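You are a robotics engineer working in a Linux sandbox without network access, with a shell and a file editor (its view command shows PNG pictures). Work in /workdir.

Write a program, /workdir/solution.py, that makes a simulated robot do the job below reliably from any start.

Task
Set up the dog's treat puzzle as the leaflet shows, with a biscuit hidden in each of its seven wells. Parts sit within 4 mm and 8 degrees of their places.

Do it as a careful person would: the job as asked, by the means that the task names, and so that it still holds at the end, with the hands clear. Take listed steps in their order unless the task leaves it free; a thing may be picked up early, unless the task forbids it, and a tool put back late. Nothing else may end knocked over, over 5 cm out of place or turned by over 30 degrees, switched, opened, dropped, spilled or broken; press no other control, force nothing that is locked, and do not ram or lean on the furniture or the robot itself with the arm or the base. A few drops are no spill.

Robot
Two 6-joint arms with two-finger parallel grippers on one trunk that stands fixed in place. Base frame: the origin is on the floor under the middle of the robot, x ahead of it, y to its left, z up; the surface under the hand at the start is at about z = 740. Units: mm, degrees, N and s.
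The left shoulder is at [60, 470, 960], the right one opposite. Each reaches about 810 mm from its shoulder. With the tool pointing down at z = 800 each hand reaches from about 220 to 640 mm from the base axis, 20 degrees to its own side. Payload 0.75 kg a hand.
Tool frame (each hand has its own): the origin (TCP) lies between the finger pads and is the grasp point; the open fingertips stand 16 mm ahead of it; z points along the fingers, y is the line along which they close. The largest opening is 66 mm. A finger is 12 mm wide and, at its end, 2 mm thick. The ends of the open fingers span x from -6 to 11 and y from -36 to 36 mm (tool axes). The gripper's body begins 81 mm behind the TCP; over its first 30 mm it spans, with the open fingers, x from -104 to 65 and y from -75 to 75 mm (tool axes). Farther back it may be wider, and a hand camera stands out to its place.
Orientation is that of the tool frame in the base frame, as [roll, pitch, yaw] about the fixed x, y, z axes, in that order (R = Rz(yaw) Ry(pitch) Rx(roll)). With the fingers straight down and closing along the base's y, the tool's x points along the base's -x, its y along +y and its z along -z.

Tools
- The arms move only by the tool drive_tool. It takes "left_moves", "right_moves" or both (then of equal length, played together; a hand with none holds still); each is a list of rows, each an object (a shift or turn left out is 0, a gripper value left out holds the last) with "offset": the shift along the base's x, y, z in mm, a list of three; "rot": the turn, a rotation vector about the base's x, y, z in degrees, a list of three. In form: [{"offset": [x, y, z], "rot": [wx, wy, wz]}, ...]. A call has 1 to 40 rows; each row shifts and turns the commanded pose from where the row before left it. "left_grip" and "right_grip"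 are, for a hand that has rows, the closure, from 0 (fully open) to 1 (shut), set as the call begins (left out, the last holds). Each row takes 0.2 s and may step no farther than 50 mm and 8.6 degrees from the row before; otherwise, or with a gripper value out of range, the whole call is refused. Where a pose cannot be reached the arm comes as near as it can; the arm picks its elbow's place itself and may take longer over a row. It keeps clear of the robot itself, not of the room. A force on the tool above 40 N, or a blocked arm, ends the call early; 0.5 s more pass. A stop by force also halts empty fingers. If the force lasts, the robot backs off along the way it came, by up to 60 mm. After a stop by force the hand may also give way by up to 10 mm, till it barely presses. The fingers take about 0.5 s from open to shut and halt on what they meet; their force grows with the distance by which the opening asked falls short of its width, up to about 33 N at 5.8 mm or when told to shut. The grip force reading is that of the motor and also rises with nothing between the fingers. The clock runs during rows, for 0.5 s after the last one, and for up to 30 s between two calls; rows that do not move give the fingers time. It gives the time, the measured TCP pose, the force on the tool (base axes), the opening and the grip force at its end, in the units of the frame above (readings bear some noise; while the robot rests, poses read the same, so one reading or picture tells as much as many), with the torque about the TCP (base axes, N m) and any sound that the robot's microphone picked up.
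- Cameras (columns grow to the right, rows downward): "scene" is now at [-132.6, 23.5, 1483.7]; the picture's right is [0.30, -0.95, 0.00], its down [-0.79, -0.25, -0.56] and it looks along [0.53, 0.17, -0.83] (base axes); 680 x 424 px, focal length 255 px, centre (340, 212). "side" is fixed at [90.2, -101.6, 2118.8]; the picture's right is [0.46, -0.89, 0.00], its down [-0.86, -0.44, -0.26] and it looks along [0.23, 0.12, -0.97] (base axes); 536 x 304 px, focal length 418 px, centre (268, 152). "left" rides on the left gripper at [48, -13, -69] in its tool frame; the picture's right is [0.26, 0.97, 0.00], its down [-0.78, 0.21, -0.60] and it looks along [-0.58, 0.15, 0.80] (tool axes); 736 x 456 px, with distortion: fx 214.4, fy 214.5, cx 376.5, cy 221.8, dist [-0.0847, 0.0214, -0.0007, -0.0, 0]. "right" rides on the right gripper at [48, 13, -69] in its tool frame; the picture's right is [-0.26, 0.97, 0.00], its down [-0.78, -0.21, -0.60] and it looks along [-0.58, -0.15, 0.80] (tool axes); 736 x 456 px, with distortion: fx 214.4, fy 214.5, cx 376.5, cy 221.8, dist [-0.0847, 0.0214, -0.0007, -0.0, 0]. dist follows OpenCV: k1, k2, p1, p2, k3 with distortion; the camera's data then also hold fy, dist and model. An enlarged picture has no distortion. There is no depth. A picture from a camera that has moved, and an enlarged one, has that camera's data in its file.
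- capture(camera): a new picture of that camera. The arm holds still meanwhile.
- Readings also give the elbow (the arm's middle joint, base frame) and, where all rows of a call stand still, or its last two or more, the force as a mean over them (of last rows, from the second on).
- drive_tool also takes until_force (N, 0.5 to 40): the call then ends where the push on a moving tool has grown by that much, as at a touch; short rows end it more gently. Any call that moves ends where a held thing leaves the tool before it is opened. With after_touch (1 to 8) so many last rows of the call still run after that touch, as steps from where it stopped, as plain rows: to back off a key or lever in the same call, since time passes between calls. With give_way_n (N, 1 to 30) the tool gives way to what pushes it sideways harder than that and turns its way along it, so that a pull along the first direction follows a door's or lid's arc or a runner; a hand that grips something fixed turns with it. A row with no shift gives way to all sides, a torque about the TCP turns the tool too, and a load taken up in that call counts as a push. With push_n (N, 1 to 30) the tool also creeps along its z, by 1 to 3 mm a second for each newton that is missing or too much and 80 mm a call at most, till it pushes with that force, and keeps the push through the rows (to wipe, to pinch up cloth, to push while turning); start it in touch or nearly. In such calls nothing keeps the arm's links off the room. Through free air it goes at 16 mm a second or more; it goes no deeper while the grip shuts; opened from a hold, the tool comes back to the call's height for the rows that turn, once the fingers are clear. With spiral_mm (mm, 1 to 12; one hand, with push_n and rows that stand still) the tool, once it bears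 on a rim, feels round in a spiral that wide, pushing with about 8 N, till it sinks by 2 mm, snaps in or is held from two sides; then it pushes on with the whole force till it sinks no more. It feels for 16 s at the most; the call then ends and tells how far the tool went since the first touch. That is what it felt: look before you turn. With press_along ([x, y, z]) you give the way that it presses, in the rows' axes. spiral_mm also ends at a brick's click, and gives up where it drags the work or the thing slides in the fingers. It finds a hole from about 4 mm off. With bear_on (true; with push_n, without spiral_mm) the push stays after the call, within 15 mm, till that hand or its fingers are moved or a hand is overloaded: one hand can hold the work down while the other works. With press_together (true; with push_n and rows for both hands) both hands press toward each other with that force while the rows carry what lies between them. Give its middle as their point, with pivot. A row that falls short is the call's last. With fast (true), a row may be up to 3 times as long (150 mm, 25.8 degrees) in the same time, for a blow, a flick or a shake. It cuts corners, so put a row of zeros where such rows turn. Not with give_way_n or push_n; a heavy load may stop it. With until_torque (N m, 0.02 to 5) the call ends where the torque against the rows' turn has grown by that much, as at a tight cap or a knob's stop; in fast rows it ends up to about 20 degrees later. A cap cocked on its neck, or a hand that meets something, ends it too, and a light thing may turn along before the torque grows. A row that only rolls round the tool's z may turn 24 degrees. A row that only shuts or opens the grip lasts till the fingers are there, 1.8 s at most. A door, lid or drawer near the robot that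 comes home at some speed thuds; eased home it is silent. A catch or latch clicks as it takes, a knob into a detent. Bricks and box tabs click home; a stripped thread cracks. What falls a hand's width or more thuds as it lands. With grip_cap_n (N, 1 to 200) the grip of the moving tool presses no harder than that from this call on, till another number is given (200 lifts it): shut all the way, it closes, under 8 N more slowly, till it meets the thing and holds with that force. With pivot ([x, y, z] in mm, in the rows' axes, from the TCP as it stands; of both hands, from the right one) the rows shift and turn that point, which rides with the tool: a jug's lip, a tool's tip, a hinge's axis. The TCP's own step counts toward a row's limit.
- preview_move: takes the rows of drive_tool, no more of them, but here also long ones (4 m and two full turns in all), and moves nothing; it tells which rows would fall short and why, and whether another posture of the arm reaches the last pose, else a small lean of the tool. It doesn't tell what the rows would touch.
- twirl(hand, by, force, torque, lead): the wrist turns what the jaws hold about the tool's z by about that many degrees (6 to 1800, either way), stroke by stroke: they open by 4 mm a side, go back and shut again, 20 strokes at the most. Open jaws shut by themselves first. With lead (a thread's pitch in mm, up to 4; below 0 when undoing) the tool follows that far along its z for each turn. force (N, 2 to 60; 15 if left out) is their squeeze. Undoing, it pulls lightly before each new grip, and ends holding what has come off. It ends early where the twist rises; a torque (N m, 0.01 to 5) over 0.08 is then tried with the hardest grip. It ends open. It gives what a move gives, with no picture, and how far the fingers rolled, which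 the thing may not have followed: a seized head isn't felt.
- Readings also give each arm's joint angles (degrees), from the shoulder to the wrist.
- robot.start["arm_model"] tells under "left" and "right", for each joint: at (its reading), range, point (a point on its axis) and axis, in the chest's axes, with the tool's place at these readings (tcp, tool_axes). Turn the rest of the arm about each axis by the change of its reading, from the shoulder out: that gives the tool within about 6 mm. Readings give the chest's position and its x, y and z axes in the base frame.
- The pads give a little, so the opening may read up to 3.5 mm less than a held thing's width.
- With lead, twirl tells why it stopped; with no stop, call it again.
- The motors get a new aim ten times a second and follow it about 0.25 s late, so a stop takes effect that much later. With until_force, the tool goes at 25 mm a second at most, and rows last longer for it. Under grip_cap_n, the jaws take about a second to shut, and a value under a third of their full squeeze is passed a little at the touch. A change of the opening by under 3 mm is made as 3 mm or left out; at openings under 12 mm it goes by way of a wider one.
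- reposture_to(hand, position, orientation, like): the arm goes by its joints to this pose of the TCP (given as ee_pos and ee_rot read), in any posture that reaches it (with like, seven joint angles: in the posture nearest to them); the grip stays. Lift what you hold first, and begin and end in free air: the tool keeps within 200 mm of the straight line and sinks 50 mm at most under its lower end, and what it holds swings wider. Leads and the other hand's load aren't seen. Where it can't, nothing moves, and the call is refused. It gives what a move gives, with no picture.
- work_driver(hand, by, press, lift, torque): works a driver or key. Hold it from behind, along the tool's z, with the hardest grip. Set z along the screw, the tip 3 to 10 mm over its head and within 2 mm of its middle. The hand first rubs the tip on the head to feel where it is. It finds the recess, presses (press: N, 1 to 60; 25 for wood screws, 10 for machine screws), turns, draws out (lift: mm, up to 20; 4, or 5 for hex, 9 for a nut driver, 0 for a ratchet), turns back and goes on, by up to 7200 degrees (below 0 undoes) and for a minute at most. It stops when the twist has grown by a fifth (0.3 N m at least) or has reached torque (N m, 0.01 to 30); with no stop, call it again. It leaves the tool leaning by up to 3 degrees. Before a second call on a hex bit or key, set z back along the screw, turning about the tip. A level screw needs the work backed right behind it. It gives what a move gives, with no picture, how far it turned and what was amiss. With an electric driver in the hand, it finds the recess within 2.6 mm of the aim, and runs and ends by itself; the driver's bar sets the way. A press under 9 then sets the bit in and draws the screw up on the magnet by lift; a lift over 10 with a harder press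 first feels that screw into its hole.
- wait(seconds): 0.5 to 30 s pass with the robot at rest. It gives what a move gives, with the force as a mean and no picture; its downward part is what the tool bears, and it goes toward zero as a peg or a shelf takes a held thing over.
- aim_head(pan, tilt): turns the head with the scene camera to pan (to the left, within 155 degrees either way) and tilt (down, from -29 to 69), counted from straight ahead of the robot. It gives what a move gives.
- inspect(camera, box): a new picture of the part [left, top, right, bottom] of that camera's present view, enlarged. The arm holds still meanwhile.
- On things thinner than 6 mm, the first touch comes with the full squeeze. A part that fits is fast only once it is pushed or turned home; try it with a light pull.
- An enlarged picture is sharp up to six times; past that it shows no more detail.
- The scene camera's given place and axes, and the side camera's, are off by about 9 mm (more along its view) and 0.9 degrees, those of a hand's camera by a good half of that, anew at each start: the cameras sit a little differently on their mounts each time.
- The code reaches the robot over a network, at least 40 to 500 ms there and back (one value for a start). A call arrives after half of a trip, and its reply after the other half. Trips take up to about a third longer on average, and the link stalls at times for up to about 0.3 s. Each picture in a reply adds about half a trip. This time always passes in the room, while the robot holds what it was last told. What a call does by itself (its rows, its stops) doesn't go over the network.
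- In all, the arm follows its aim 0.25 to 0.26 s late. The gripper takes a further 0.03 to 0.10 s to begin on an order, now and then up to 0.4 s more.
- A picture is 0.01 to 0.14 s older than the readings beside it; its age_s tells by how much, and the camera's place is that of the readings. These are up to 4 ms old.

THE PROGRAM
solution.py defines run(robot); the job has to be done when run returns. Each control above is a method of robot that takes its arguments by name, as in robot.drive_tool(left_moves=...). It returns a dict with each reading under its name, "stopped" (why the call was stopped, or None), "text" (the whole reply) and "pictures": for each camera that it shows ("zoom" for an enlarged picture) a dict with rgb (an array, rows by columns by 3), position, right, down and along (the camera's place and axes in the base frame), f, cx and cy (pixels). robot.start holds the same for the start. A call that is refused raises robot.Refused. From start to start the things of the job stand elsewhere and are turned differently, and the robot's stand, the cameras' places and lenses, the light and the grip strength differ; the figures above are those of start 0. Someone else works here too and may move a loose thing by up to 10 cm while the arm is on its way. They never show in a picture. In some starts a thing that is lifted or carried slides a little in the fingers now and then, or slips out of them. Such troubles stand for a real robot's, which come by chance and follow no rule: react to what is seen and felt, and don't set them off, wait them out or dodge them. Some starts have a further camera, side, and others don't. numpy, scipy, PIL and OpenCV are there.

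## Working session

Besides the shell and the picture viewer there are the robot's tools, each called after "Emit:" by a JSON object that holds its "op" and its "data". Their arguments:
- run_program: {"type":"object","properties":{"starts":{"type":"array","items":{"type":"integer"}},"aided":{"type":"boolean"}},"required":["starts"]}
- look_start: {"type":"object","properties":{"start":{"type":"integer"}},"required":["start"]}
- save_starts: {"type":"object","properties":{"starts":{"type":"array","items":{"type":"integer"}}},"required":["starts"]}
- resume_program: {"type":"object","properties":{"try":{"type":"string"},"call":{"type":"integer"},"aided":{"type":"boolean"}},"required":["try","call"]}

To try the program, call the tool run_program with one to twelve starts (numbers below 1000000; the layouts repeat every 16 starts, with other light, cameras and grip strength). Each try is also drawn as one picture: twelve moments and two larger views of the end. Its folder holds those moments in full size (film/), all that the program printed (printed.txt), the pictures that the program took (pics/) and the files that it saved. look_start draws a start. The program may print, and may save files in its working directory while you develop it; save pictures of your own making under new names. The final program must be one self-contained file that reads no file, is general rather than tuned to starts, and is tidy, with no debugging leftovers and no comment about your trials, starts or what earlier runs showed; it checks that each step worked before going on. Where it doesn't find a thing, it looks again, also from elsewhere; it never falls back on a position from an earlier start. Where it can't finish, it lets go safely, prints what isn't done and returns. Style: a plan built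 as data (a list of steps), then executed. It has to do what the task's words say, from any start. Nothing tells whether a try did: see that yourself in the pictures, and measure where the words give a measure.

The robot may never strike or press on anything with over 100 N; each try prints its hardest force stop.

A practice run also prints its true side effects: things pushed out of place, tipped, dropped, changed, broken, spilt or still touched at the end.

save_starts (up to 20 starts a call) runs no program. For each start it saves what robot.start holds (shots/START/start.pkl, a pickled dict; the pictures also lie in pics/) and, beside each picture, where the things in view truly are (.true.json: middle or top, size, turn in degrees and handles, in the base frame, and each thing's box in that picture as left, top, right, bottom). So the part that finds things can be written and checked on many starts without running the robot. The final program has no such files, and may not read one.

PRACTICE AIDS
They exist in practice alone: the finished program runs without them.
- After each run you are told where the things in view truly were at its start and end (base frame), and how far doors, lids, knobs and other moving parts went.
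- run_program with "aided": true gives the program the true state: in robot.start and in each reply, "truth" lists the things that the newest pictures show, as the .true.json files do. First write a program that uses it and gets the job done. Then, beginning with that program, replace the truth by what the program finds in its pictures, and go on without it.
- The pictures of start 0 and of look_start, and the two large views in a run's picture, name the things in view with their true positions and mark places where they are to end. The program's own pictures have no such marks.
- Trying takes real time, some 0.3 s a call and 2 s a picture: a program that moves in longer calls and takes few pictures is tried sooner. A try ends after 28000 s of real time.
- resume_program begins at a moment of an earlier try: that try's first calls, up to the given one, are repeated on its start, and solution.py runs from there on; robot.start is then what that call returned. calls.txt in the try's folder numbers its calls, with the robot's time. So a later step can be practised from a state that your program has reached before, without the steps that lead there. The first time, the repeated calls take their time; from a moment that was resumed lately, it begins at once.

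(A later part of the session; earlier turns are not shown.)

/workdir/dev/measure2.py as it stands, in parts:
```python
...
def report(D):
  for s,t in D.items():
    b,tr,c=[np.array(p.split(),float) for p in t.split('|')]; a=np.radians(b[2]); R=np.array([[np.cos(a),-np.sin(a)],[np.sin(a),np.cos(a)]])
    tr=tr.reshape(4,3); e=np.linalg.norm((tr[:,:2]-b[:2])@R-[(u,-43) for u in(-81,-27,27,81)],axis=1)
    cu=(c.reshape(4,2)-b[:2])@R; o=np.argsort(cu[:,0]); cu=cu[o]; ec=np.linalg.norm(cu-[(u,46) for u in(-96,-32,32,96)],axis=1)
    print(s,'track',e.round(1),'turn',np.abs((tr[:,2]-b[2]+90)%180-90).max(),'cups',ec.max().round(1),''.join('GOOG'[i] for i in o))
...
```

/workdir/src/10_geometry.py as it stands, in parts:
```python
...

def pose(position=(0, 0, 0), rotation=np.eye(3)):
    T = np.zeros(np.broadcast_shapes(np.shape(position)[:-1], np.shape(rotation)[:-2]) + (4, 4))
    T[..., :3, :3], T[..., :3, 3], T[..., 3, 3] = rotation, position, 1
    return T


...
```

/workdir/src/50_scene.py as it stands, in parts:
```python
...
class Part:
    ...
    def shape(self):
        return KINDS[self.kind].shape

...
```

Emit:
{"op": "run_program", "data": {"starts": [176,177,178,179,180,181,182,183,184,185,186,187]}}

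```text
start 176: the program ran to its end; ended at 979 s after 372 calls; force stops 0; side effects: none; picture: runs/042_start176/film.png
truly, at the start (base frame, mm): dog puzzle board middle [458.0, -20.0, 759.0], turned -89.0 degrees; round dog biscuit middle [302.0, -101.0, 747.0], turned 102.0 degrees; round dog biscuit middle [527.0, -290.0, 754.0], turned -160.0 degrees; round dog biscuit middle [297.0, -40.0, 747.0], turned -101.0 degrees; round dog biscuit middle [456.0, -317.0, 754.0], turned -144.0 degrees; round dog biscuit middle [402.0, -280.0, 754.0], turned 90.0 degrees; round dog biscuit middle [337.0, -145.0, 747.0], turned -177.0 degrees; round dog biscuit middle [418.0, -236.0, 754.0], turned 137.0 degrees; blue sliding cover middle [296.0, 189.0, 759.0], turned 117.0 degrees; red sliding cover middle [586.0, 297.0, 759.0], turned -25.0 degrees; yellow sliding cover middle [298.0, 96.0, 753.0], turned 115.0 degrees; bone stop block middle [440.0, 300.0, 761.0], turned -91.0 degrees; green hiding cup middle [597.0, 100.0, 762.0], turned -91.0 degrees; orange hiding cup middle [360.0, 445.0, 762.0], turned -4.0 degrees; orange hiding cup middle [601.0, -141.0, 762.0], turned -91.0 degrees; green hiding cup middle [280.0, -264.0, 762.0], turned 30.0 degrees
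truly, at the end (base frame, mm): dog puzzle board middle [458.0, -20.0, 759.0], turned -90.0 degrees; round dog biscuit middle [413.0, 62.0, 757.0], turned 161.0 degrees; round dog biscuit middle [502.0, 11.0, 757.0], turned -100.0 degrees; round dog biscuit middle [502.0, 77.0, 757.0], turned -72.0 degrees; round dog biscuit middle [415.0, -48.0, 757.0], turned -153.0 degrees; round dog biscuit middle [506.0, -115.0, 757.0], turned 89.0 degrees; blue sliding cover middle [413.0, 62.0, 781.0], turned 90.0 degrees; red sliding cover middle [414.0, 9.0, 781.0], turned -90.0 degrees; yellow sliding cover middle [415.0, -44.0, 781.0], turned 90.0 degrees; bone stop block middle [415.0, -101.0, 782.0], turned 90.0 degrees; green hiding cup middle [503.0, 77.0, 790.0], turned -90.0 degrees; orange hiding cup middle [504.0, -53.0, 790.0], turned -85.0 degrees; orange hiding cup middle [503.0, 12.0, 790.0], turned -69.0 degrees; green hiding cup middle [504.0, -116.0, 790.0], turned 30.0 degrees; biscuit mat middle [440.0, -280.0, 743.0], turned -90.0 degrees; cover mat middle [439.0, 255.0, 743.0], turned -91.0 degrees

start 177: the program ran to its end; ended at 1042 s after 432 calls; force stops 0; side effects: none; picture: runs/042_start177/film.png
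truly, at the start (base frame, mm): dog puzzle board middle [440.0, -57.0, 759.0], turned -89.0 degrees; round dog biscuit middle [458.0, -371.0, 754.0], turned -20.0 degrees; round dog biscuit middle [299.0, -487.0, 747.0], turned -125.0 degrees; round dog biscuit middle [507.0, -354.0, 754.0], turned -65.0 degrees; round dog biscuit middle [308.0, -174.0, 747.0], turned 131.0 degrees; round dog biscuit middle [402.0, -330.0, 754.0], turned 90.0 degrees; round dog biscuit middle [548.0, -520.0, 747.0], turned 123.0 degrees; round dog biscuit middle [293.0, -399.0, 747.0], turned 166.0 degrees; blue sliding cover middle [289.0, 274.0, 758.0], turned 89.0 degrees; red sliding cover middle [658.0, 337.0, 753.0], turned -134.0 degrees; yellow sliding cover middle [415.0, 144.0, 760.0], turned 136.0 degrees; bone stop block middle [502.0, 234.0, 761.0], turned -112.0 degrees; green hiding cup middle [699.0, 220.0, 762.0], turned -46.0 degrees; orange hiding cup middle [282.0, 59.0, 762.0], turned -97.0 degrees; orange hiding cup middle [375.0, -238.0, 769.0], turned -119.0 degrees; green hiding cup middle [631.0, -422.0, 762.0], turned -127.0 degrees
truly, at the end (base frame, mm): dog puzzle board middle [440.0, -57.0, 759.0], turned -89.0 degrees; round dog biscuit middle [486.0, -26.0, 757.0], turned 61.0 degrees; round dog biscuit middle [489.0, -152.0, 757.0], turned -54.0 degrees; round dog biscuit middle [395.0, 21.0, 757.0], turned -112.0 degrees; round dog biscuit middle [395.0, -31.0, 757.0], turned 92.0 degrees; round dog biscuit middle [398.0, -86.0, 757.0], turned 69.0 degrees; round dog biscuit middle [482.0, 40.0, 757.0], turned -139.0 degrees; round dog biscuit middle [486.0, -89.0, 757.0], turned -162.0 degrees; blue sliding cover middle [395.0, 24.0,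 781.0], turned 91.0 degrees; red sliding cover middle [397.0, -29.0, 781.0], turned 91.0 degrees; yellow sliding cover middle [398.0, -82.0, 781.0], turned 91.0 degrees; bone stop block middle [398.0, -140.0, 782.0], turned 91.0 degrees; green hiding cup middle [487.0, -152.0, 790.0], turned -77.0 degrees; orange hiding cup middle [484.0, -24.0, 790.0], turned -116.0 degrees; orange hiding cup middle [488.0, -89.0, 790.0], turned -118.0 degrees; green hiding cup middle [483.0, 39.0, 790.0], turned -95.0 degrees
Setback: the board is not where it was

start 178: the program ran to its end; ended at 901 s after 371 calls; force stops 0; side effects: none; picture: runs/042_start178/film.png
truly, at the start (base frame, mm): dog puzzle board middle [444.0, 6.0, 759.0], turned -90.0 degrees; round dog biscuit middle [558.0, -169.0, 751.0], turned 157.0 degrees; round dog biscuit middle [473.0, -332.0, 754.0], turned -152.0 degrees; round dog biscuit middle [407.0, -470.0, 747.0], turned 121.0 degrees; round dog biscuit middle [527.0, -236.0, 754.0], turned 84.0 degrees; round dog biscuit middle [402.0, -280.0, 754.0], turned 90.0 degrees; round dog biscuit middle [290.0, -432.0, 747.0], turned -110.0 degrees; round dog biscuit middle [307.0, -80.0, 747.0], turned 148.0 degrees; blue sliding cover middle [304.0, 91.0, 753.0], turned 13.0 degrees; red sliding cover middle [530.0, 278.0, 760.0], turned 44.0 degrees; yellow sliding cover middle [344.0, 244.0, 760.0], turned -170.0 degrees; bone stop block middle [375.0, 369.0, 758.0], turned 66.0 degrees; green hiding cup middle [711.0, 241.0, 762.0], turned 35.0 degrees; orange hiding cup middle [560.0, 383.0, 762.0], turned 41.0 degrees; orange hiding cup middle [702.0, -342.0, 762.0], turned -113.0 degrees; green hiding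 cup middle [282.0, -177.0, 762.0], turned -68.0 degrees
truly, at the end (base frame, mm): dog puzzle board middle [444.0, 7.0, 759.0], turned -89.0 degrees; round dog biscuit middle [400.0, 86.0, 757.0], turned 134.0 degrees; round dog biscuit middle [401.0, -21.0, 757.0], turned -162.0 degrees; round dog biscuit middle [489.0, -25.0, 757.0], turned 100.0 degrees; round dog biscuit middle [489.0, 39.0, 757.0], turned 64.0 degrees; round dog biscuit middle [401.0, 33.0, 757.0], turned 122.0 degrees; round dog biscuit middle [493.0, -89.0, 757.0], turned 17.0 degrees; round dog biscuit middle [489.0, 104.0, 757.0], turned 177.0 degrees; blue sliding cover middle [402.0, 88.0, 781.0], turned -89.0 degrees; red sliding cover middle [401.0, 35.0, 781.0], turned 91.0 degrees; yellow sliding cover middle [402.0, -18.0, 781.0], turned 91.0 degrees; bone stop block middle [401.0, -73.0, 782.0], turned -90.0 degrees; green hiding cup middle [491.0, -88.0, 790.0], turned 16.0 degrees; orange hiding cup middle [489.0, 40.0, 790.0], turned 1.0 degrees; orange hiding cup middle [490.0, -25.0, 790.0], turned -75.0 degrees; green hiding cup middle [488.0, 104.0, 790.0], turned -59.0 degrees

start 179: the program ran to its end; ended at 986 s after 378 calls; force stops 0; side effects: none; picture: runs/042_start179/film.png
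truly, at the start (base frame, mm): dog puzzle board middle [450.0, -10.0, 759.0], turned -90.0 degrees; round dog biscuit middle [340.0, -455.0, 747.0], turned 177.0 degrees; round dog biscuit middle [416.0, -213.0, 754.0], turned -108.0 degrees; round dog biscuit middle [269.0, -188.0, 747.0], turned 57.0 degrees; round dog biscuit middle [443.0, -391.0, 751.0], turned 70.0 degrees; round dog biscuit middle [402.0, -280.0, 754.0], turned 90.0 degrees; round dog biscuit middle [746.0, -461.0, 747.0], turned -108.0 degrees; round dog biscuit middle [526.0, -372.0, 754.0], turned 35.0 degrees; blue sliding cover middle [691.0, 418.0, 753.0], turned 65.0 degrees; red sliding cover middle [490.0, 162.0, 760.0], turned -93.0 degrees; yellow sliding cover middle [309.0, 94.0, 753.0], turned 135.0 degrees; bone stop block middle [682.0, 270.0, 754.0], turned -125.0 degrees; green hiding cup middle [445.0, 454.0, 762.0], turned 18.0 degrees; orange hiding cup middle [337.0, 175.0, 769.0], turned -177.0 degrees; orange hiding cup middle [472.0, -274.0, 769.0], turned -119.0 degrees; green hiding cup middle [618.0, -79.0, 762.0], turned -6.0 degrees
truly, at the end (base frame, mm): dog puzzle board middle [450.0, -10.0, 759.0], turned -90.0 degrees; round dog biscuit middle [496.0, -43.0, 757.0], turned 126.0 degrees; round dog biscuit middle [408.0, -38.0, 757.0], turned 37.0 degrees; round dog biscuit middle [495.0, 21.0, 757.0], turned -171.0 degrees; round dog biscuit middle [496.0, 86.0, 757.0], turned 69.0 degrees; round dog biscuit middle [495.0, -106.0, 757.0], turned -128.0 degrees; round dog biscuit middle [407.0, 17.0, 757.0], turned 33.0 degrees; blue sliding cover middle [406.0, 72.0, 781.0], turned 90.0 degrees; red sliding cover middle [406.0, 19.0, 781.0], turned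 -90.0 degrees; yellow sliding cover middle [407.0, -34.0, 781.0], turned 90.0 degrees; bone stop block middle [408.0, -91.0, 782.0], turned 90.0 degrees; green hiding cup middle [495.0, 87.0, 790.0], turned -24.0 degrees; orange hiding cup middle [496.0, 22.0, 790.0], turned 141.0 degrees; orange hiding cup middle [495.0, -42.0, 790.0], turned -110.0 degrees; green hiding cup middle [495.0, -106.0, 790.0], turned 25.0 degrees; biscuit mat middle [440.0, -280.0, 743.0], turned -90.0 degrees

start 180: the program ran to its end; ended at 1228 s after 420 calls; force stops 0; side effects: none; picture: runs/042_start180/film.png
truly, at the start (base frame, mm): dog puzzle board middle [561.0, -120.0, 759.0], turned -91.0 degrees; round dog biscuit middle [456.0, -577.0, 747.0], turned 113.0 degrees; round dog biscuit middle [631.0, -626.0, 747.0], turned -8.0 degrees; round dog biscuit middle [446.0, -357.0, 754.0], turned -34.0 degrees; round dog biscuit middle [408.0, -163.0, 747.0], turned -165.0 degrees; round dog biscuit middle [502.0, -380.0, 754.0], turned 90.0 degrees; round dog biscuit middle [648.0, -286.0, 754.0], turned 116.0 degrees; round dog biscuit middle [474.0, -488.0, 752.0], turned 84.0 degrees; blue sliding cover middle [725.0, 202.0, 753.0], turned 13.0 degrees; red sliding cover middle [587.0, 82.0, 760.0], turned -3.0 degrees; yellow sliding cover middle [421.0, 98.0, 760.0], turned 29.0 degrees; bone stop block middle [540.0, 195.0, 761.0], turned -90.0 degrees; green hiding cup middle [624.0, 310.0, 762.0], turned 159.0 degrees; orange hiding cup middle [479.0, 321.0, 762.0], turned 21.0 degrees; orange hiding cup middle [385.0, -350.0, 762.0], turned 89.0 degrees; green hiding cup middle [655.0, -458.0, 769.0], turned -61.0 degrees
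truly, at the end (base frame, mm): dog puzzle board middle [561.0, -120.0, 759.0], turned -91.0 degrees; round dog biscuit middle [605.0, -217.0, 757.0], turned 148.0 degrees; round dog biscuit middle [518.0, -39.0, 757.0], turned 21.0 degrees; round dog biscuit middle [517.0, -93.0, 757.0], turned 163.0 degrees; round dog biscuit middle [518.0, -146.0, 757.0], turned 87.0 degrees; round dog biscuit middle [608.0, -25.0, 757.0], turned 100.0 degrees; round dog biscuit middle [607.0, -90.0, 757.0], turned -168.0 degrees; blue sliding cover middle [519.0, -38.0, 781.0], turned -91.0 degrees; red sliding cover middle [518.0, -91.0, 781.0], turned -91.0 degrees; yellow sliding cover middle [519.0, -145.0, 781.0], turned 89.0 degrees; bone stop block middle [518.0, -200.0, 782.0], turned -91.0 degrees; green hiding cup middle [606.0, -217.0, 790.0], turned 106.0 degrees; orange hiding cup middle [606.0, -153.0, 790.0], turned -30.0 degrees; orange hiding cup middle [608.0, -89.0, 790.0], turned -180.0 degrees; green hiding cup middle [608.0, -25.0, 790.0], turned 9.0 degrees; biscuit mat middle [540.0, -380.0, 743.0], turned -90.0 degrees
Setback: stopped in row 6 (right hand): the held thing left the tool; the commanded pose is now the measured one

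start 181: the program ran to its end; ended at 1131 s after 415 calls; force stops 0; side effects: none; picture: runs/042_start181/film.png
truly, at the start (base frame, mm): dog puzzle board middle [500.0, 90.0, 759.0], turned -90.0 degrees; round dog biscuit middle [592.0, -189.0, 754.0], turned 67.0 degrees; round dog biscuit middle [394.0, -401.0, 747.0], turned 98.0 degrees; round dog biscuit middle [492.0, -126.0, 754.0], turned 92.0 degrees; round dog biscuit middle [401.0, -92.0, 754.0], turned -164.0 degrees; round dog biscuit middle [452.0, -180.0, 754.0], turned 90.0 degrees; round dog biscuit middle [570.0, -133.0, 754.0], turned 63.0 degrees; round dog biscuit middle [342.0, -21.0, 747.0], turned -18.0 degrees; blue sliding cover middle [668.0, 268.0, 753.0], turned 98.0 degrees; red sliding cover middle [564.0, 295.0, 760.0], turned -28.0 degrees; yellow sliding cover middle [360.0, 58.0, 753.0], turned -27.0 degrees; bone stop block middle [583.0, 473.0, 758.0], turned 82.0 degrees; green hiding cup middle [388.0, 529.0, 762.0], turned -150.0 degrees; orange hiding cup middle [351.0, 172.0, 762.0], turned -58.0 degrees; orange hiding cup middle [479.0, -354.0, 762.0], turned -61.0 degrees; green hiding cup middle [719.0, -381.0, 762.0], turned -75.0 degrees
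truly, at the end (base frame, mm): dog puzzle board middle [500.0, 90.0, 759.0], turned -90.0 degrees; round dog biscuit middle [455.0, 64.0, 757.0], turned 96.0 degrees; round dog biscuit middle [545.0, 123.0, 757.0], turned 118.0 degrees; round dog biscuit middle [544.0, 58.0, 757.0], turned 93.0 degrees; round dog biscuit middle [457.0, 173.0, 757.0], turned -111.0 degrees; round dog biscuit middle [455.0, 117.0, 757.0], turned 99.0 degrees; round dog biscuit middle [545.0, -6.0, 757.0], turned 56.0 degrees; round dog biscuit middle [545.0, 187.0, 757.0], turned 12.0 degrees; blue sliding cover middle [458.0, 172.0, 781.0], turned 90.0 degrees; red sliding cover middle [458.0, 119.0, 781.0], turned -90.0 degrees; yellow sliding cover middle [457.0, 66.0, 781.0], turned -90.0 degrees; bone stop block middle [456.0, 12.0, 782.0], turned 90.0 degrees; green hiding cup middle [545.0, 186.0, 790.0], turned 170.0 degrees; orange hiding cup middle [545.0, 122.0, 790.0], turned -61.0 degrees; orange hiding cup middle [546.0, 58.0, 790.0], turned -24.0 degrees; green hiding cup middle [545.0, -7.0, 790.0], turned -13.0 degrees

start 182: the program ran to its end; ended at 920 s after 386 calls; force stops 0; side effects: none; picture: runs/042_start182/film.png
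truly, at the start (base frame, mm): dog puzzle board middle [474.0, -20.0, 759.0], turned -86.0 degrees; round dog biscuit middle [329.0, -375.0, 754.0], turned 59.0 degrees; round dog biscuit middle [605.0, -498.0, 747.0], turned 166.0 degrees; round dog biscuit middle [336.0, -467.0, 747.0], turned -31.0 degrees; round dog biscuit middle [324.0, -83.0, 747.0], turned 8.0 degrees; round dog biscuit middle [402.0, -280.0, 754.0], turned 90.0 degrees; round dog biscuit middle [275.0, -392.0, 747.0], turned 76.0 degrees; round dog biscuit middle [533.0, -477.0, 747.0], turned 98.0 degrees; blue sliding cover middle [318.0, 432.0, 753.0], turned 76.0 degrees; red sliding cover middle [319.0, 73.0, 753.0], turned -9.0 degrees; yellow sliding cover middle [350.0, 174.0, 760.0], turned -67.0 degrees; bone stop block middle [542.0, 254.0, 761.0], turned 129.0 degrees; green hiding cup middle [682.0, 462.0, 762.0], turned 116.0 degrees; orange hiding cup middle [441.0, 209.0, 769.0], turned -115.0 degrees; orange hiding cup middle [332.0, -298.0, 769.0], turned -24.0 degrees; green hiding cup middle [461.0, -227.0, 769.0], turned 16.0 degrees
truly, at the end (base frame, mm): dog puzzle board middle [474.0, -19.0, 759.0], turned -86.0 degrees; round dog biscuit middle [522.0, -47.0, 757.0], turned 4.0 degrees; round dog biscuit middle [425.0, 57.0, 757.0], turned -161.0 degrees; round dog biscuit middle [433.0, -51.0, 757.0], turned -17.0 degrees; round dog biscuit middle [514.0, 79.0, 757.0], turned 21.0 degrees; round dog biscuit middle [526.0, -112.0, 757.0], turned -149.0 degrees; blue sliding cover middle [424.0, 58.0, 781.0], turned 94.0 degrees; red sliding cover middle [428.0, 5.0, 781.0], turned -86.0 degrees; yellow sliding cover middle [434.0, -49.0, 781.0], turned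 -86.0 degrees; bone stop block middle [437.0, -104.0, 782.0], turned -86.0 degrees; green hiding cup middle [513.0, 80.0, 790.0], turned 81.0 degrees; orange hiding cup middle [518.0, 16.0, 790.0], turned -170.0 degrees; orange hiding cup middle [522.0, -48.0, 790.0], turned -68.0 degrees; green hiding cup middle [527.0, -112.0, 790.0], turned 22.0 degrees; biscuit mat middle [440.0, -280.0, 743.0], turned -90.0 degrees; cover mat middle [438.0, 241.0, 743.0], turned -94.0 degrees

start 183: the program ran to its end; ended at 1641 s after 840 calls; force stops 0; side effects: none; picture: runs/042_start183/film.png
truly, at the start (base frame, mm): dog puzzle board middle [439.0, -5.0, 759.0], turned -97.0 degrees; round dog biscuit middle [283.0, -202.0, 747.0], turned -122.0 degrees; round dog biscuit middle [289.0, -37.0, 747.0], turned 57.0 degrees; round dog biscuit middle [579.0, -186.0, 751.0], turned -159.0 degrees; round dog biscuit middle [562.0, -337.0, 754.0], turned 34.0 degrees; round dog biscuit middle [402.0, -280.0, 754.0], turned 90.0 degrees; round dog biscuit middle [296.0, -101.0, 747.0], turned -88.0 degrees; round dog biscuit middle [487.0, -506.0, 747.0], turned 160.0 degrees; blue sliding cover middle [440.0, 205.0, 760.0], turned -90.0 degrees; red sliding cover middle [380.0, 469.0, 753.0], turned 88.0 degrees; yellow sliding cover middle [522.0, 215.0, 760.0], turned 78.0 degrees; bone stop block middle [440.0, 295.0, 761.0], turned -90.0 degrees; green hiding cup middle [705.0, 231.0, 762.0], turned -3.0 degrees; orange hiding cup middle [597.0, 53.0, 762.0], turned -75.0 degrees; orange hiding cup middle [341.0, -431.0, 762.0], turned 58.0 degrees; green hiding cup middle [585.0, -82.0, 762.0], turned -9.0 degrees
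truly, at the end (base frame, mm): dog puzzle board middle [439.0, -5.0, 759.0], turned -97.0 degrees; round dog biscuit middle [479.0, -43.0, 757.0], turned -105.0 degrees; round dog biscuit middle [495.0, 86.0, 757.0], turned 89.0 degrees; round dog biscuit middle [474.0, -107.0, 757.0], turned -138.0 degrees; round dog biscuit middle [487.0, 20.0, 757.0], turned 95.0 degrees; round dog biscuit middle [393.0, -28.0, 757.0], turned 62.0 degrees; round dog biscuit middle [405.0, 82.0, 757.0], turned -38.0 degrees; round dog biscuit middle [398.0, 26.0, 757.0], turned -180.0 degrees; blue sliding cover middle [407.0, 82.0, 781.0], turned -97.0 degrees; red sliding cover middle [399.0, 29.0, 781.0], turned 83.0 degrees; yellow sliding cover middle [392.0, -23.0, 781.0], turned 83.0 degrees; bone stop block middle [385.0, -81.0, 782.0], turned 83.0 degrees; green hiding cup middle [790.0, 260.0, 762.0], turned 1.0 degrees; orange hiding cup middle [481.0, -42.0, 790.0], turned -115.0 degrees; orange hiding cup middle [489.0, 21.0, 790.0], turned -177.0 degrees; green hiding cup middle [497.0, 85.0, 790.0], turned -16.0 degrees
Setback: the green cup is out of reach
Setback: stopped in row 9 (left hand): the held thing left the tool; the commanded pose is now the measured one
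Setback: the green cup is out of reach
Setback: the green cup is out of reach
Setback: the green cup is out of reach
Setback: the green cup is out of reach
Setback: the green cup is out of reach
Setback: the green cup is out of reach
Setback: the green cup is out of reach
Setback: the green cup is out of reach
Setback: the green cup is out of reach
Setback: the green cup is out of reach
Setback: the green cup is out of reach
Setback: the green cup is out of reach
Setback: the green cup is out of reach
Setback: the green cup is out of reach
Stopped: no way was found to put the green cup to (96.0, 46.0) on the board. Not done: put the green cup to (96.0, 46.0) on the board

start 184: the program ran to its end; ended at 789 s after 323 calls; force stops 0; side effects: none; picture: runs/042_start184/film.png
truly, at the start (base frame, mm): dog puzzle board middle [450.0, -10.0, 759.0], turned -90.0 degrees; round dog biscuit middle [393.0, -462.0, 747.0], turned -167.0 degrees; round dog biscuit middle [306.0, -39.0, 747.0], turned -2.0 degrees; round dog biscuit middle [285.0, -249.0, 747.0], turned -138.0 degrees; round dog biscuit middle [597.0, -501.0, 747.0], turned 177.0 degrees; round dog biscuit middle [402.0, -280.0, 754.0], turned 90.0 degrees; round dog biscuit middle [669.0, -330.0, 747.0], turned -38.0 degrees; round dog biscuit middle [314.0, -89.0, 747.0], turned -179.0 degrees; blue sliding cover middle [485.0, 234.0, 760.0], turned 74.0 degrees; red sliding cover middle [338.0, 206.0, 760.0], turned 76.0 degrees; yellow sliding cover middle [304.0, 89.0, 753.0], turned -19.0 degrees; bone stop block middle [455.0, 504.0, 754.0], turned -96.0 degrees; green hiding cup middle [589.0, 57.0, 762.0], turned -119.0 degrees; orange hiding cup middle [593.0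, -70.0, 762.0], turned -101.0 degrees; orange hiding cup middle [477.0, -322.0, 769.0], turned 3.0 degrees; green hiding cup middle [523.0, -216.0, 769.0], turned 155.0 degrees
truly, at the end (base frame, mm): dog puzzle board middle [450.0, -10.0, 759.0], turned -90.0 degrees; round dog biscuit middle [496.0, -42.0, 757.0], turned -67.0 degrees; round dog biscuit middle [495.0, 86.0, 757.0], turned 22.0 degrees; round dog biscuit middle [495.0, -107.0, 757.0], turned -139.0 degrees; round dog biscuit middle [407.0, 17.0, 757.0], turned -172.0 degrees; round dog biscuit middle [405.0, -37.0, 757.0], turned 68.0 degrees; round dog biscuit middle [496.0, 22.0, 757.0], turned 1.0 degrees; round dog biscuit middle [406.0, 72.0, 757.0], turned -118.0 degrees; blue sliding cover middle [406.0, 72.0, 781.0], turned 90.0 degrees; red sliding cover middle [406.0, 19.0, 781.0], turned 90.0 degrees; yellow sliding cover middle [408.0, -34.0, 781.0], turned -90.0 degrees; bone stop block middle [407.0, -91.0, 782.0], turned 89.0 degrees; green hiding cup middle [495.0, 87.0, 790.0], turned -98.0 degrees; orange hiding cup middle [496.0, 21.0, 790.0], turned -91.0 degrees; orange hiding cup middle [496.0, -43.0, 790.0], turned 23.0 degrees; green hiding cup middle [496.0, -105.0, 790.0], turned 168.0 degrees

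start 185: the program ran to its end; ended at 999 s after 352 calls; force stops 0; side effects: none; picture: runs/042_start185/film.png
truly, at the start (base frame, mm): dog puzzle board middle [450.0, -10.0, 759.0], turned -90.0 degrees; round dog biscuit middle [311.0, -122.0, 747.0], turned 156.0 degrees; round dog biscuit middle [491.0, -265.0, 754.0], turned 147.0 degrees; round dog biscuit middle [612.0, -189.0, 747.0], turned -6.0 degrees; round dog biscuit middle [284.0, -252.0, 747.0], turned -63.0 degrees; round dog biscuit middle [404.0, -291.0, 754.0], turned 90.0 degrees; round dog biscuit middle [431.0, -342.0, 754.0], turned 72.0 degrees; round dog biscuit middle [576.0, -71.0, 747.0], turned -153.0 degrees; blue sliding cover middle [421.0, 189.0, 760.0], turned -88.0 degrees; red sliding cover middle [457.0, 390.0, 753.0], turned 14.0 degrees; yellow sliding cover middle [315.0, -56.0, 753.0], turned -6.0 degrees; bone stop block middle [337.0, 425.0, 754.0], turned 86.0 degrees; green hiding cup middle [528.0, 320.0, 769.0], turned 102.0 degrees; orange hiding cup middle [276.0, 252.0, 768.0], turned 169.0 degrees; orange hiding cup middle [572.0, -460.0, 762.0], turned 26.0 degrees; green hiding cup middle [707.0, -286.0, 762.0], turned -21.0 degrees
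truly, at the end (base frame, mm): dog puzzle board middle [450.0, -10.0, 759.0], turned -90.0 degrees; round dog biscuit middle [495.0, 86.0, 757.0], turned -174.0 degrees; round dog biscuit middle [496.0, 21.0, 757.0], turned 131.0 degrees; round dog biscuit middle [406.0, 70.0, 757.0], turned -6.0 degrees; round dog biscuit middle [496.0, -42.0, 757.0], turned -16.0 degrees; round dog biscuit middle [406.0, -38.0, 757.0], turned 68.0 degrees; round dog biscuit middle [407.0, 17.0, 757.0], turned -13.0 degrees; round dog biscuit middle [496.0, -105.0, 757.0], turned -122.0 degrees; blue sliding cover middle [408.0, 72.0, 781.0], turned -90.0 degrees; red sliding cover middle [406.0, 17.0, 781.0], turned -90.0 degrees; yellow sliding cover middle [407.0, -36.0, 781.0], turned -90.0 degrees; bone stop block middle [406.0, -92.0, 782.0], turned -90.0 degrees; green hiding cup middle [495.0, 87.0, 790.0], turned 82.0 degrees; orange hiding cup middle [495.0, 23.0, 790.0], turned -62.0 degrees; orange hiding cup middle [496.0, -43.0, 790.0], turned 69.0 degrees; green hiding cup middle [495.0, -106.0, 790.0], turned 13.0 degrees

start 186: the program ran to its end; ended at 894 s after 361 calls; force stops 0; side effects: none; picture: runs/042_start186/film.png
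truly, at the start (base frame, mm): dog puzzle board middle [453.0, -7.0, 759.0], turned -91.0 degrees; round dog biscuit middle [386.0, -531.0, 747.0], turned 127.0 degrees; round dog biscuit middle [311.0, -120.0, 747.0], turned -135.0 degrees; round dog biscuit middle [704.0, -335.0, 747.0], turned 165.0 degrees; round dog biscuit middle [499.0, -241.0, 754.0], turned -175.0 degrees; round dog biscuit middle [404.0, -278.0, 754.0], turned 88.0 degrees; round dog biscuit middle [580.0, -196.0, 752.0], turned -145.0 degrees; round dog biscuit middle [542.0, -261.0, 754.0], turned 66.0 degrees; blue sliding cover middle [664.0, 307.0, 753.0], turned -42.0 degrees; red sliding cover middle [483.0, 201.0, 760.0], turned -10.0 degrees; yellow sliding cover middle [297.0, 324.0, 759.0], turned -21.0 degrees; bone stop block middle [484.0, 308.0, 761.0], turned -136.0 degrees; green hiding cup middle [388.0, 406.0, 762.0], turned -169.0 degrees; orange hiding cup middle [557.0, 177.0, 769.0], turned 139.0 degrees; orange hiding cup middle [281.0, -342.0, 762.0], turned -153.0 degrees; green hiding cup middle [511.0, -547.0, 762.0], turned 137.0 degrees
truly, at the end (base frame, mm): dog puzzle board middle [452.0, -7.0, 759.0], turned -92.0 degrees; round dog biscuit middle [409.0, 20.0, 757.0], turned -126.0 degrees; round dog biscuit middle [500.0, 89.0, 757.0], turned -106.0 degrees; round dog biscuit middle [497.0, -40.0, 757.0], turned 153.0 degrees; round dog biscuit middle [498.0, 23.0, 757.0], turned 165.0 degrees; round dog biscuit middle [408.0, -34.0, 757.0], turned 67.0 degrees; round dog biscuit middle [495.0, -104.0, 757.0], turned -40.0 degrees; round dog biscuit middle [412.0, 76.0, 757.0], turned 77.0 degrees; blue sliding cover middle [412.0, 76.0, 781.0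], turned -92.0 degrees; red sliding cover middle [409.0, 23.0, 781.0], turned -92.0 degrees; yellow sliding cover middle [408.0, -32.0, 781.0], turned -92.0 degrees; bone stop block middle [406.0, -87.0, 782.0], turned 88.0 degrees; green hiding cup middle [500.0, 89.0, 790.0], turned 158.0 degrees; orange hiding cup middle [499.0, 25.0, 790.0], turned 115.0 degrees; orange hiding cup middle [496.0, -41.0, 790.0], turned 94.0 degrees; green hiding cup middle [495.0, -105.0, 790.0], turned -178.0 degrees

start 187: the program ran to its end; ended at 775 s after 328 calls; force stops 0; side effects: none; picture: runs/042_start187/film.png
truly, at the start (base frame, mm): dog puzzle board middle [439.0, 31.0, 759.0], turned -86.0 degrees; round dog biscuit middle [504.0, -295.0, 754.0], turned 162.0 degrees; round dog biscuit middle [270.0, -183.0, 747.0], turned 65.0 degrees; round dog biscuit middle [595.0, -92.0, 747.0], turned -16.0 degrees; round dog biscuit middle [289.0, -285.0, 747.0], turned 63.0 degrees; round dog biscuit middle [402.0, -230.0, 754.0], turned 90.0 degrees; round dog biscuit middle [293.0, -73.0, 747.0], turned 64.0 degrees; round dog biscuit middle [475.0, -220.0, 754.0], turned -87.0 degrees; blue sliding cover middle [400.0, 276.0, 760.0], turned 115.0 degrees; red sliding cover middle [453.0, 491.0, 753.0], turned 104.0 degrees; yellow sliding cover middle [315.0, 214.0, 760.0], turned 82.0 degrees; bone stop block middle [297.0, 356.0, 760.0], turned 149.0 degrees; green hiding cup middle [628.0, 492.0, 762.0], turned -28.0 degrees; orange hiding cup middle [707.0, 385.0, 762.0], turned -108.0 degrees; orange hiding cup middle [443.0, -159.0, 769.0], turned -148.0 degrees; green hiding cup middle [630.0, -509.0, 762.0], turned 153.0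 degrees
truly, at the end (base frame, mm): dog puzzle board middle [439.0, 31.0, 759.0], turned -86.0 degrees; round dog biscuit middle [482.0, 65.0, 757.0], turned -123.0 degrees; round dog biscuit middle [487.0, 2.0, 757.0], turned -9.0 degrees; round dog biscuit middle [390.0, 109.0, 757.0], turned -13.0 degrees; round dog biscuit middle [491.0, -61.0, 757.0], turned 107.0 degrees; round dog biscuit middle [397.0, 1.0, 757.0], turned 61.0 degrees; round dog biscuit middle [477.0, 130.0, 757.0], turned 97.0 degrees; round dog biscuit middle [395.0, 55.0, 757.0], turned -91.0 degrees; blue sliding cover middle [392.0, 110.0, 781.0], turned 94.0 degrees; red sliding cover middle [395.0, 57.0, 781.0], turned 94.0 degrees; yellow sliding cover middle [398.0, 4.0, 781.0], turned 94.0 degrees; bone stop block middle [402.0, -52.0, 782.0], turned -86.0 degrees; green hiding cup middle [478.0, 130.0, 790.0], turned -62.0 degrees; orange hiding cup middle [483.0, 66.0, 790.0], turned -153.0 degrees; orange hiding cup middle [487.0, 3.0, 790.0], turned -143.0 degrees; green hiding cup middle [492.0, -62.0, 790.0], turned -163.0 degrees
```

```bash
cd /workdir && cmp solution.py old/solution_v8.py && echo v8
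cd dev && python3 - <<'E'
from measure2 import report
report({
176:"458 -20 -90|413 62 90 414 9 -90 415 -44 90 415 -101 90|503 77 504 -53 503 12 504 -116",
177:"440 -57 -89|395 24 91 397 -29 91 398 -82 91 398 -140 91|487 -152 484 -24 488 -89 483 39",
178:"444 7 -89|402 88 -89 401 35 91 402 -18 91 401 -73 -90|491 -88 489 40 490 -25 488 104",
179:"450 -10 -90|406 72 90 406 19 -90 407 -34 90 408 -91 90|495 87 496 22 495 -42 495 -106",
180:"561 -120 -91|519 -38 -91 518 -91 -91 519 -145 89 518 -200 -91|606 -217 606 -153 608 -89 608 -25",
181:"500 90 -90|458 172 90 458 119 -90 457 66 -90 456 12 90|545 186 545 122 546 58 545 -7",
182:"474 -19 -86|424 58 94 428 5 -86 434 -49 -86 437 -104 -86|513 80 518 16 522 -48 527 -112",
183:"439 -5 -97|407 82 -97 399 29 83 392 -23 83 385 -81 83|790 260 481 -42 489 21 497 85",
184:"450 -10 -90|406 72 90 406 19 90 408 -34 -90 407 -91 89|495 87 496 21 496 -43 496 -105",
185:"450 -10 -90|408 72 -90 406 17 -90 407 -36 -90 406 -92 -90|495 87 495 23 496 -43 495 -106",
186:"452 -7 -92|412 76 -92 409 23 -92 408 -32 -92 406 -87 88|500 89 499 25 496 -41 495 -105",
187:"439 31 -86|392 110 94 395 57 94 398 4 94 402 -52 -86|478 130 483 66 487 3 492 -62"})
E
cd .. && python3 dev/wells.py pics/m1.png 042_start176:458,-20,-90:1,5 042_start179:450,-10,-90:0 042_start180:561,-120,-91:5 042_start182:474,-19,-86:1,4; grep -n reposture runs/042_start183/calls.txt | head -6
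```

```text
v8
176 track [2.2 2.2 3.  0. ] turn 0.0 cups 1.4 GOOG
177 track [1.  1.8 2.8 1.3] turn 0.0 cups 1.7 GOOG
178 track [2.5 1.8 2.8 2.2] turn 1.0 cups 1.0 GOOG
179 track [1.4 2.2 3.  1. ] turn 0.0 cups 1.4 GOOG
180 track [0.5 1.3 1.9 1.4] turn 0.0 cups 0.7 GOOG
181 track [1.4 2.2 3.  3.2] turn 0.0 cups 1.4 GOOG
182 track [1.7 1.2 1.  1.2] turn 0.0 cups 0.6 GOOG
183 track [1.6 2.1 3.7 1.7] turn 0.0 cups 342.0 GGOO
184 track [1.4 2.2 3.2 0. ] turn 1.0 cups 1.4 GOOG
185 track [1.4 1.  1.  1.4] turn 0.0 cups 1.4 GOOG
186 track [0.6 1.8 0.5 0.6] turn 0.0 cups 2.1 GOOG
187 track [2.  2.2 2.9 0.8] turn 0.0 cups 0.7 GOOG
1:1 2.6 s reposture_to
2:2 5.2 s reposture_to
275:275 682.9 s reposture_to
332:332 829.7 s reposture_to
```

View /workdir/pics/m1.png

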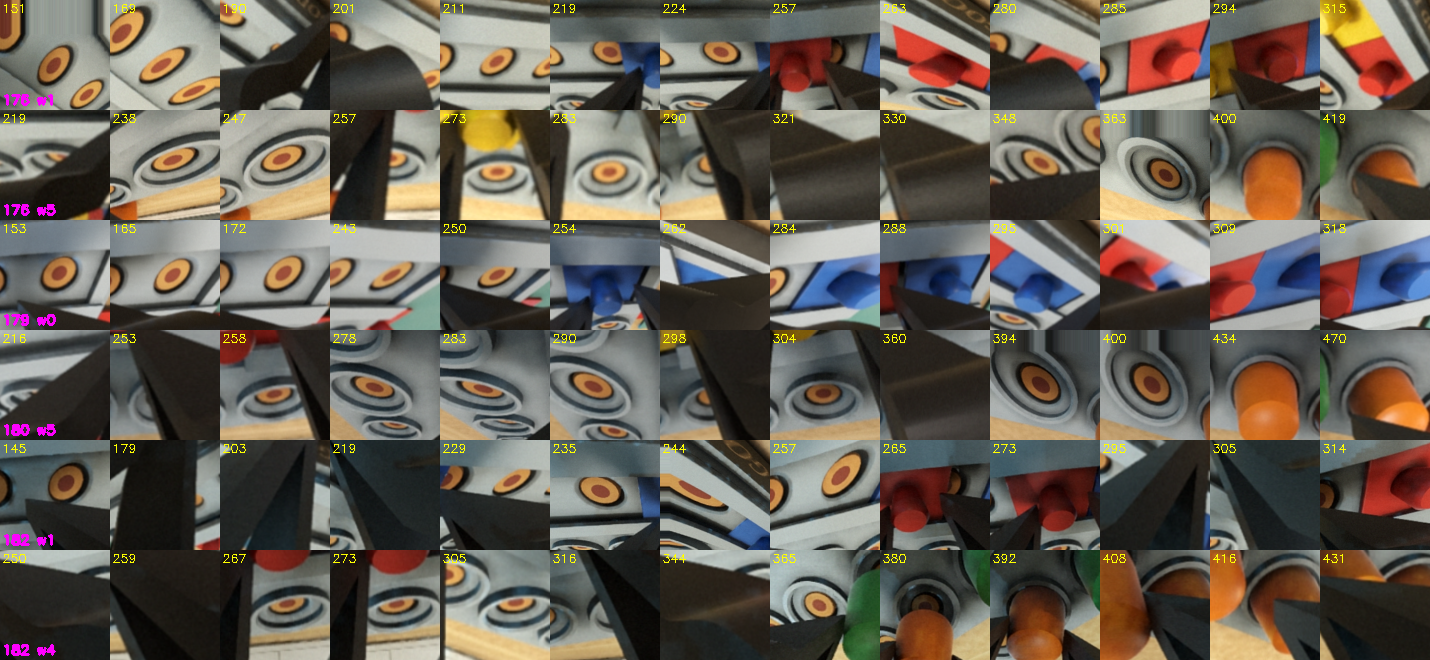

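View /workdir/runs/042_start183/film.png

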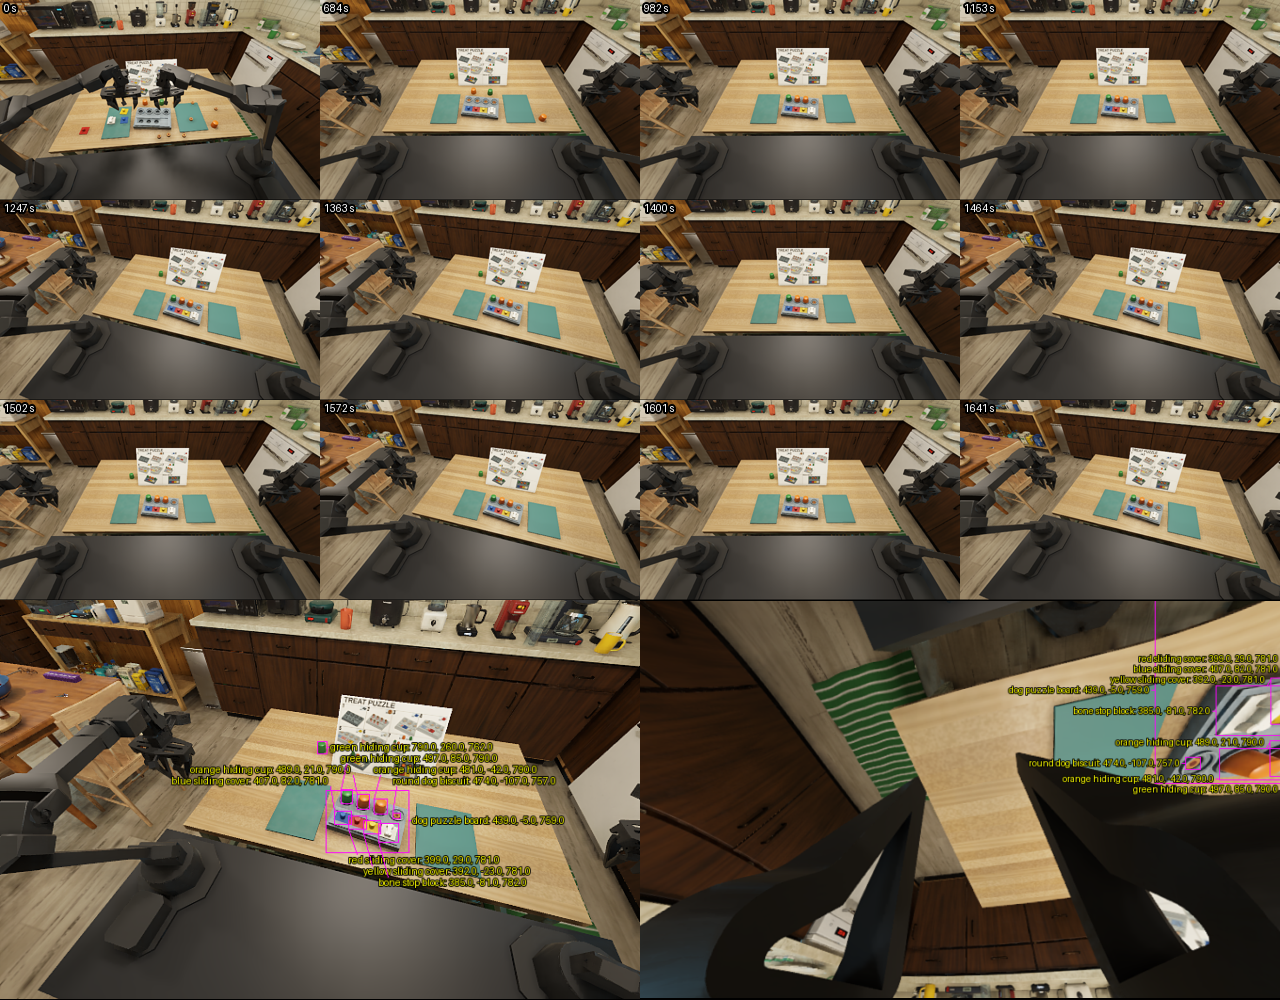

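```bash
cd /workdir; d=runs/042_start183; sed -n 258,278p $d/calls.txt | cut -c1-70 | tr '\n' ';'; echo; ls $d/pics | grep png | awk -F_ '$1>300 && $1<335' | tr '\n' ' '; echo; python3 - <<'E'
import glob,json,cv2,numpy as np,os
d='runs/042_start183/pics/'; ims=[]
for f in sorted(glob.glob(d+'*.png')):
    n=int(os.path.basename(f)[:3])
    if n>335 or 'right' in f: continue
    c=json.load(open(f[:-4]+'.json')); im=cv2.imread(f); uv=[]
    for P in ((705,231,762),(790,260,762)):
        e=np.array(P)-c['position']; x,y,z=[e@c[k] for k in('right','down','along')]
        if z<20: break
        u,v=x/z,y/z; r2=u*u+v*v; k=1+c['dist'][0]*r2+c['dist'][1]*r2*r2 if 'dist' in c else 1
        if r2>3: break
        uv.append((c['cx']+c['f']*u*k,c['cy']+c['f']*v*k))
    if len(uv)<2 or not(0<uv[0][0]<im.shape[1] and 0<uv[0][1]<im.shape[0]): continue
    for p,col in zip(uv,((255,0,0),(0,0,255))): cv2.drawMarker(im,tuple(int(a) for a in p),col,0,int(9*max(1,c['f']/z/1.5)),1)
    h=int(max(130*c['f']/z,40)); crop=cv2.resize(cv2.getRectSubPix(im,(2*h,2*h),tuple(np.mean(uv,0))),(260,260)); cv2.putText(crop,os.path.basename(f)[:-4],(2,14),0,.5,(0,255,255),1); ims.append(crop)
print(len(ims)); ims=ims[:2]+ims[-8:]
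cv2.imwrite('pics/m1.png',np.vstack([np.hstack(ims[:5]),np.hstack(ims[5:])]))
E
```

```text
258 640.8 s drive_tool;259 641.0 s capture;260 644.1 s drive_tool;261 645.7 s drive_tool;262 645.9 s capture;263 649.2 s drive_tool;264 649.3 s capture;265 651.6 s drive_tool;266 653.8 s drive_tool;267 654.0 s capture;268 662.4 s drive_tool;269 669.3 s drive_tool;270 669.5 s capture;271 671.9 s drive_tool;272 674.1 s drive_tool;273 675.3 s drive_tool;274 682.0 s drive_tool;275 682.9 s reposture_to;276 684.0 s aim_head;277 684.2 s capture;278 684.8 s inspect;
302_right.png 305_right.png 308_right.png 311_right.png 314_left.png 322_scene.png 323_zoom.png 325_scene.png 326_zoom.png 327_zoom.png 328_zoom.png 330_right.png 332_right.png 
35
```

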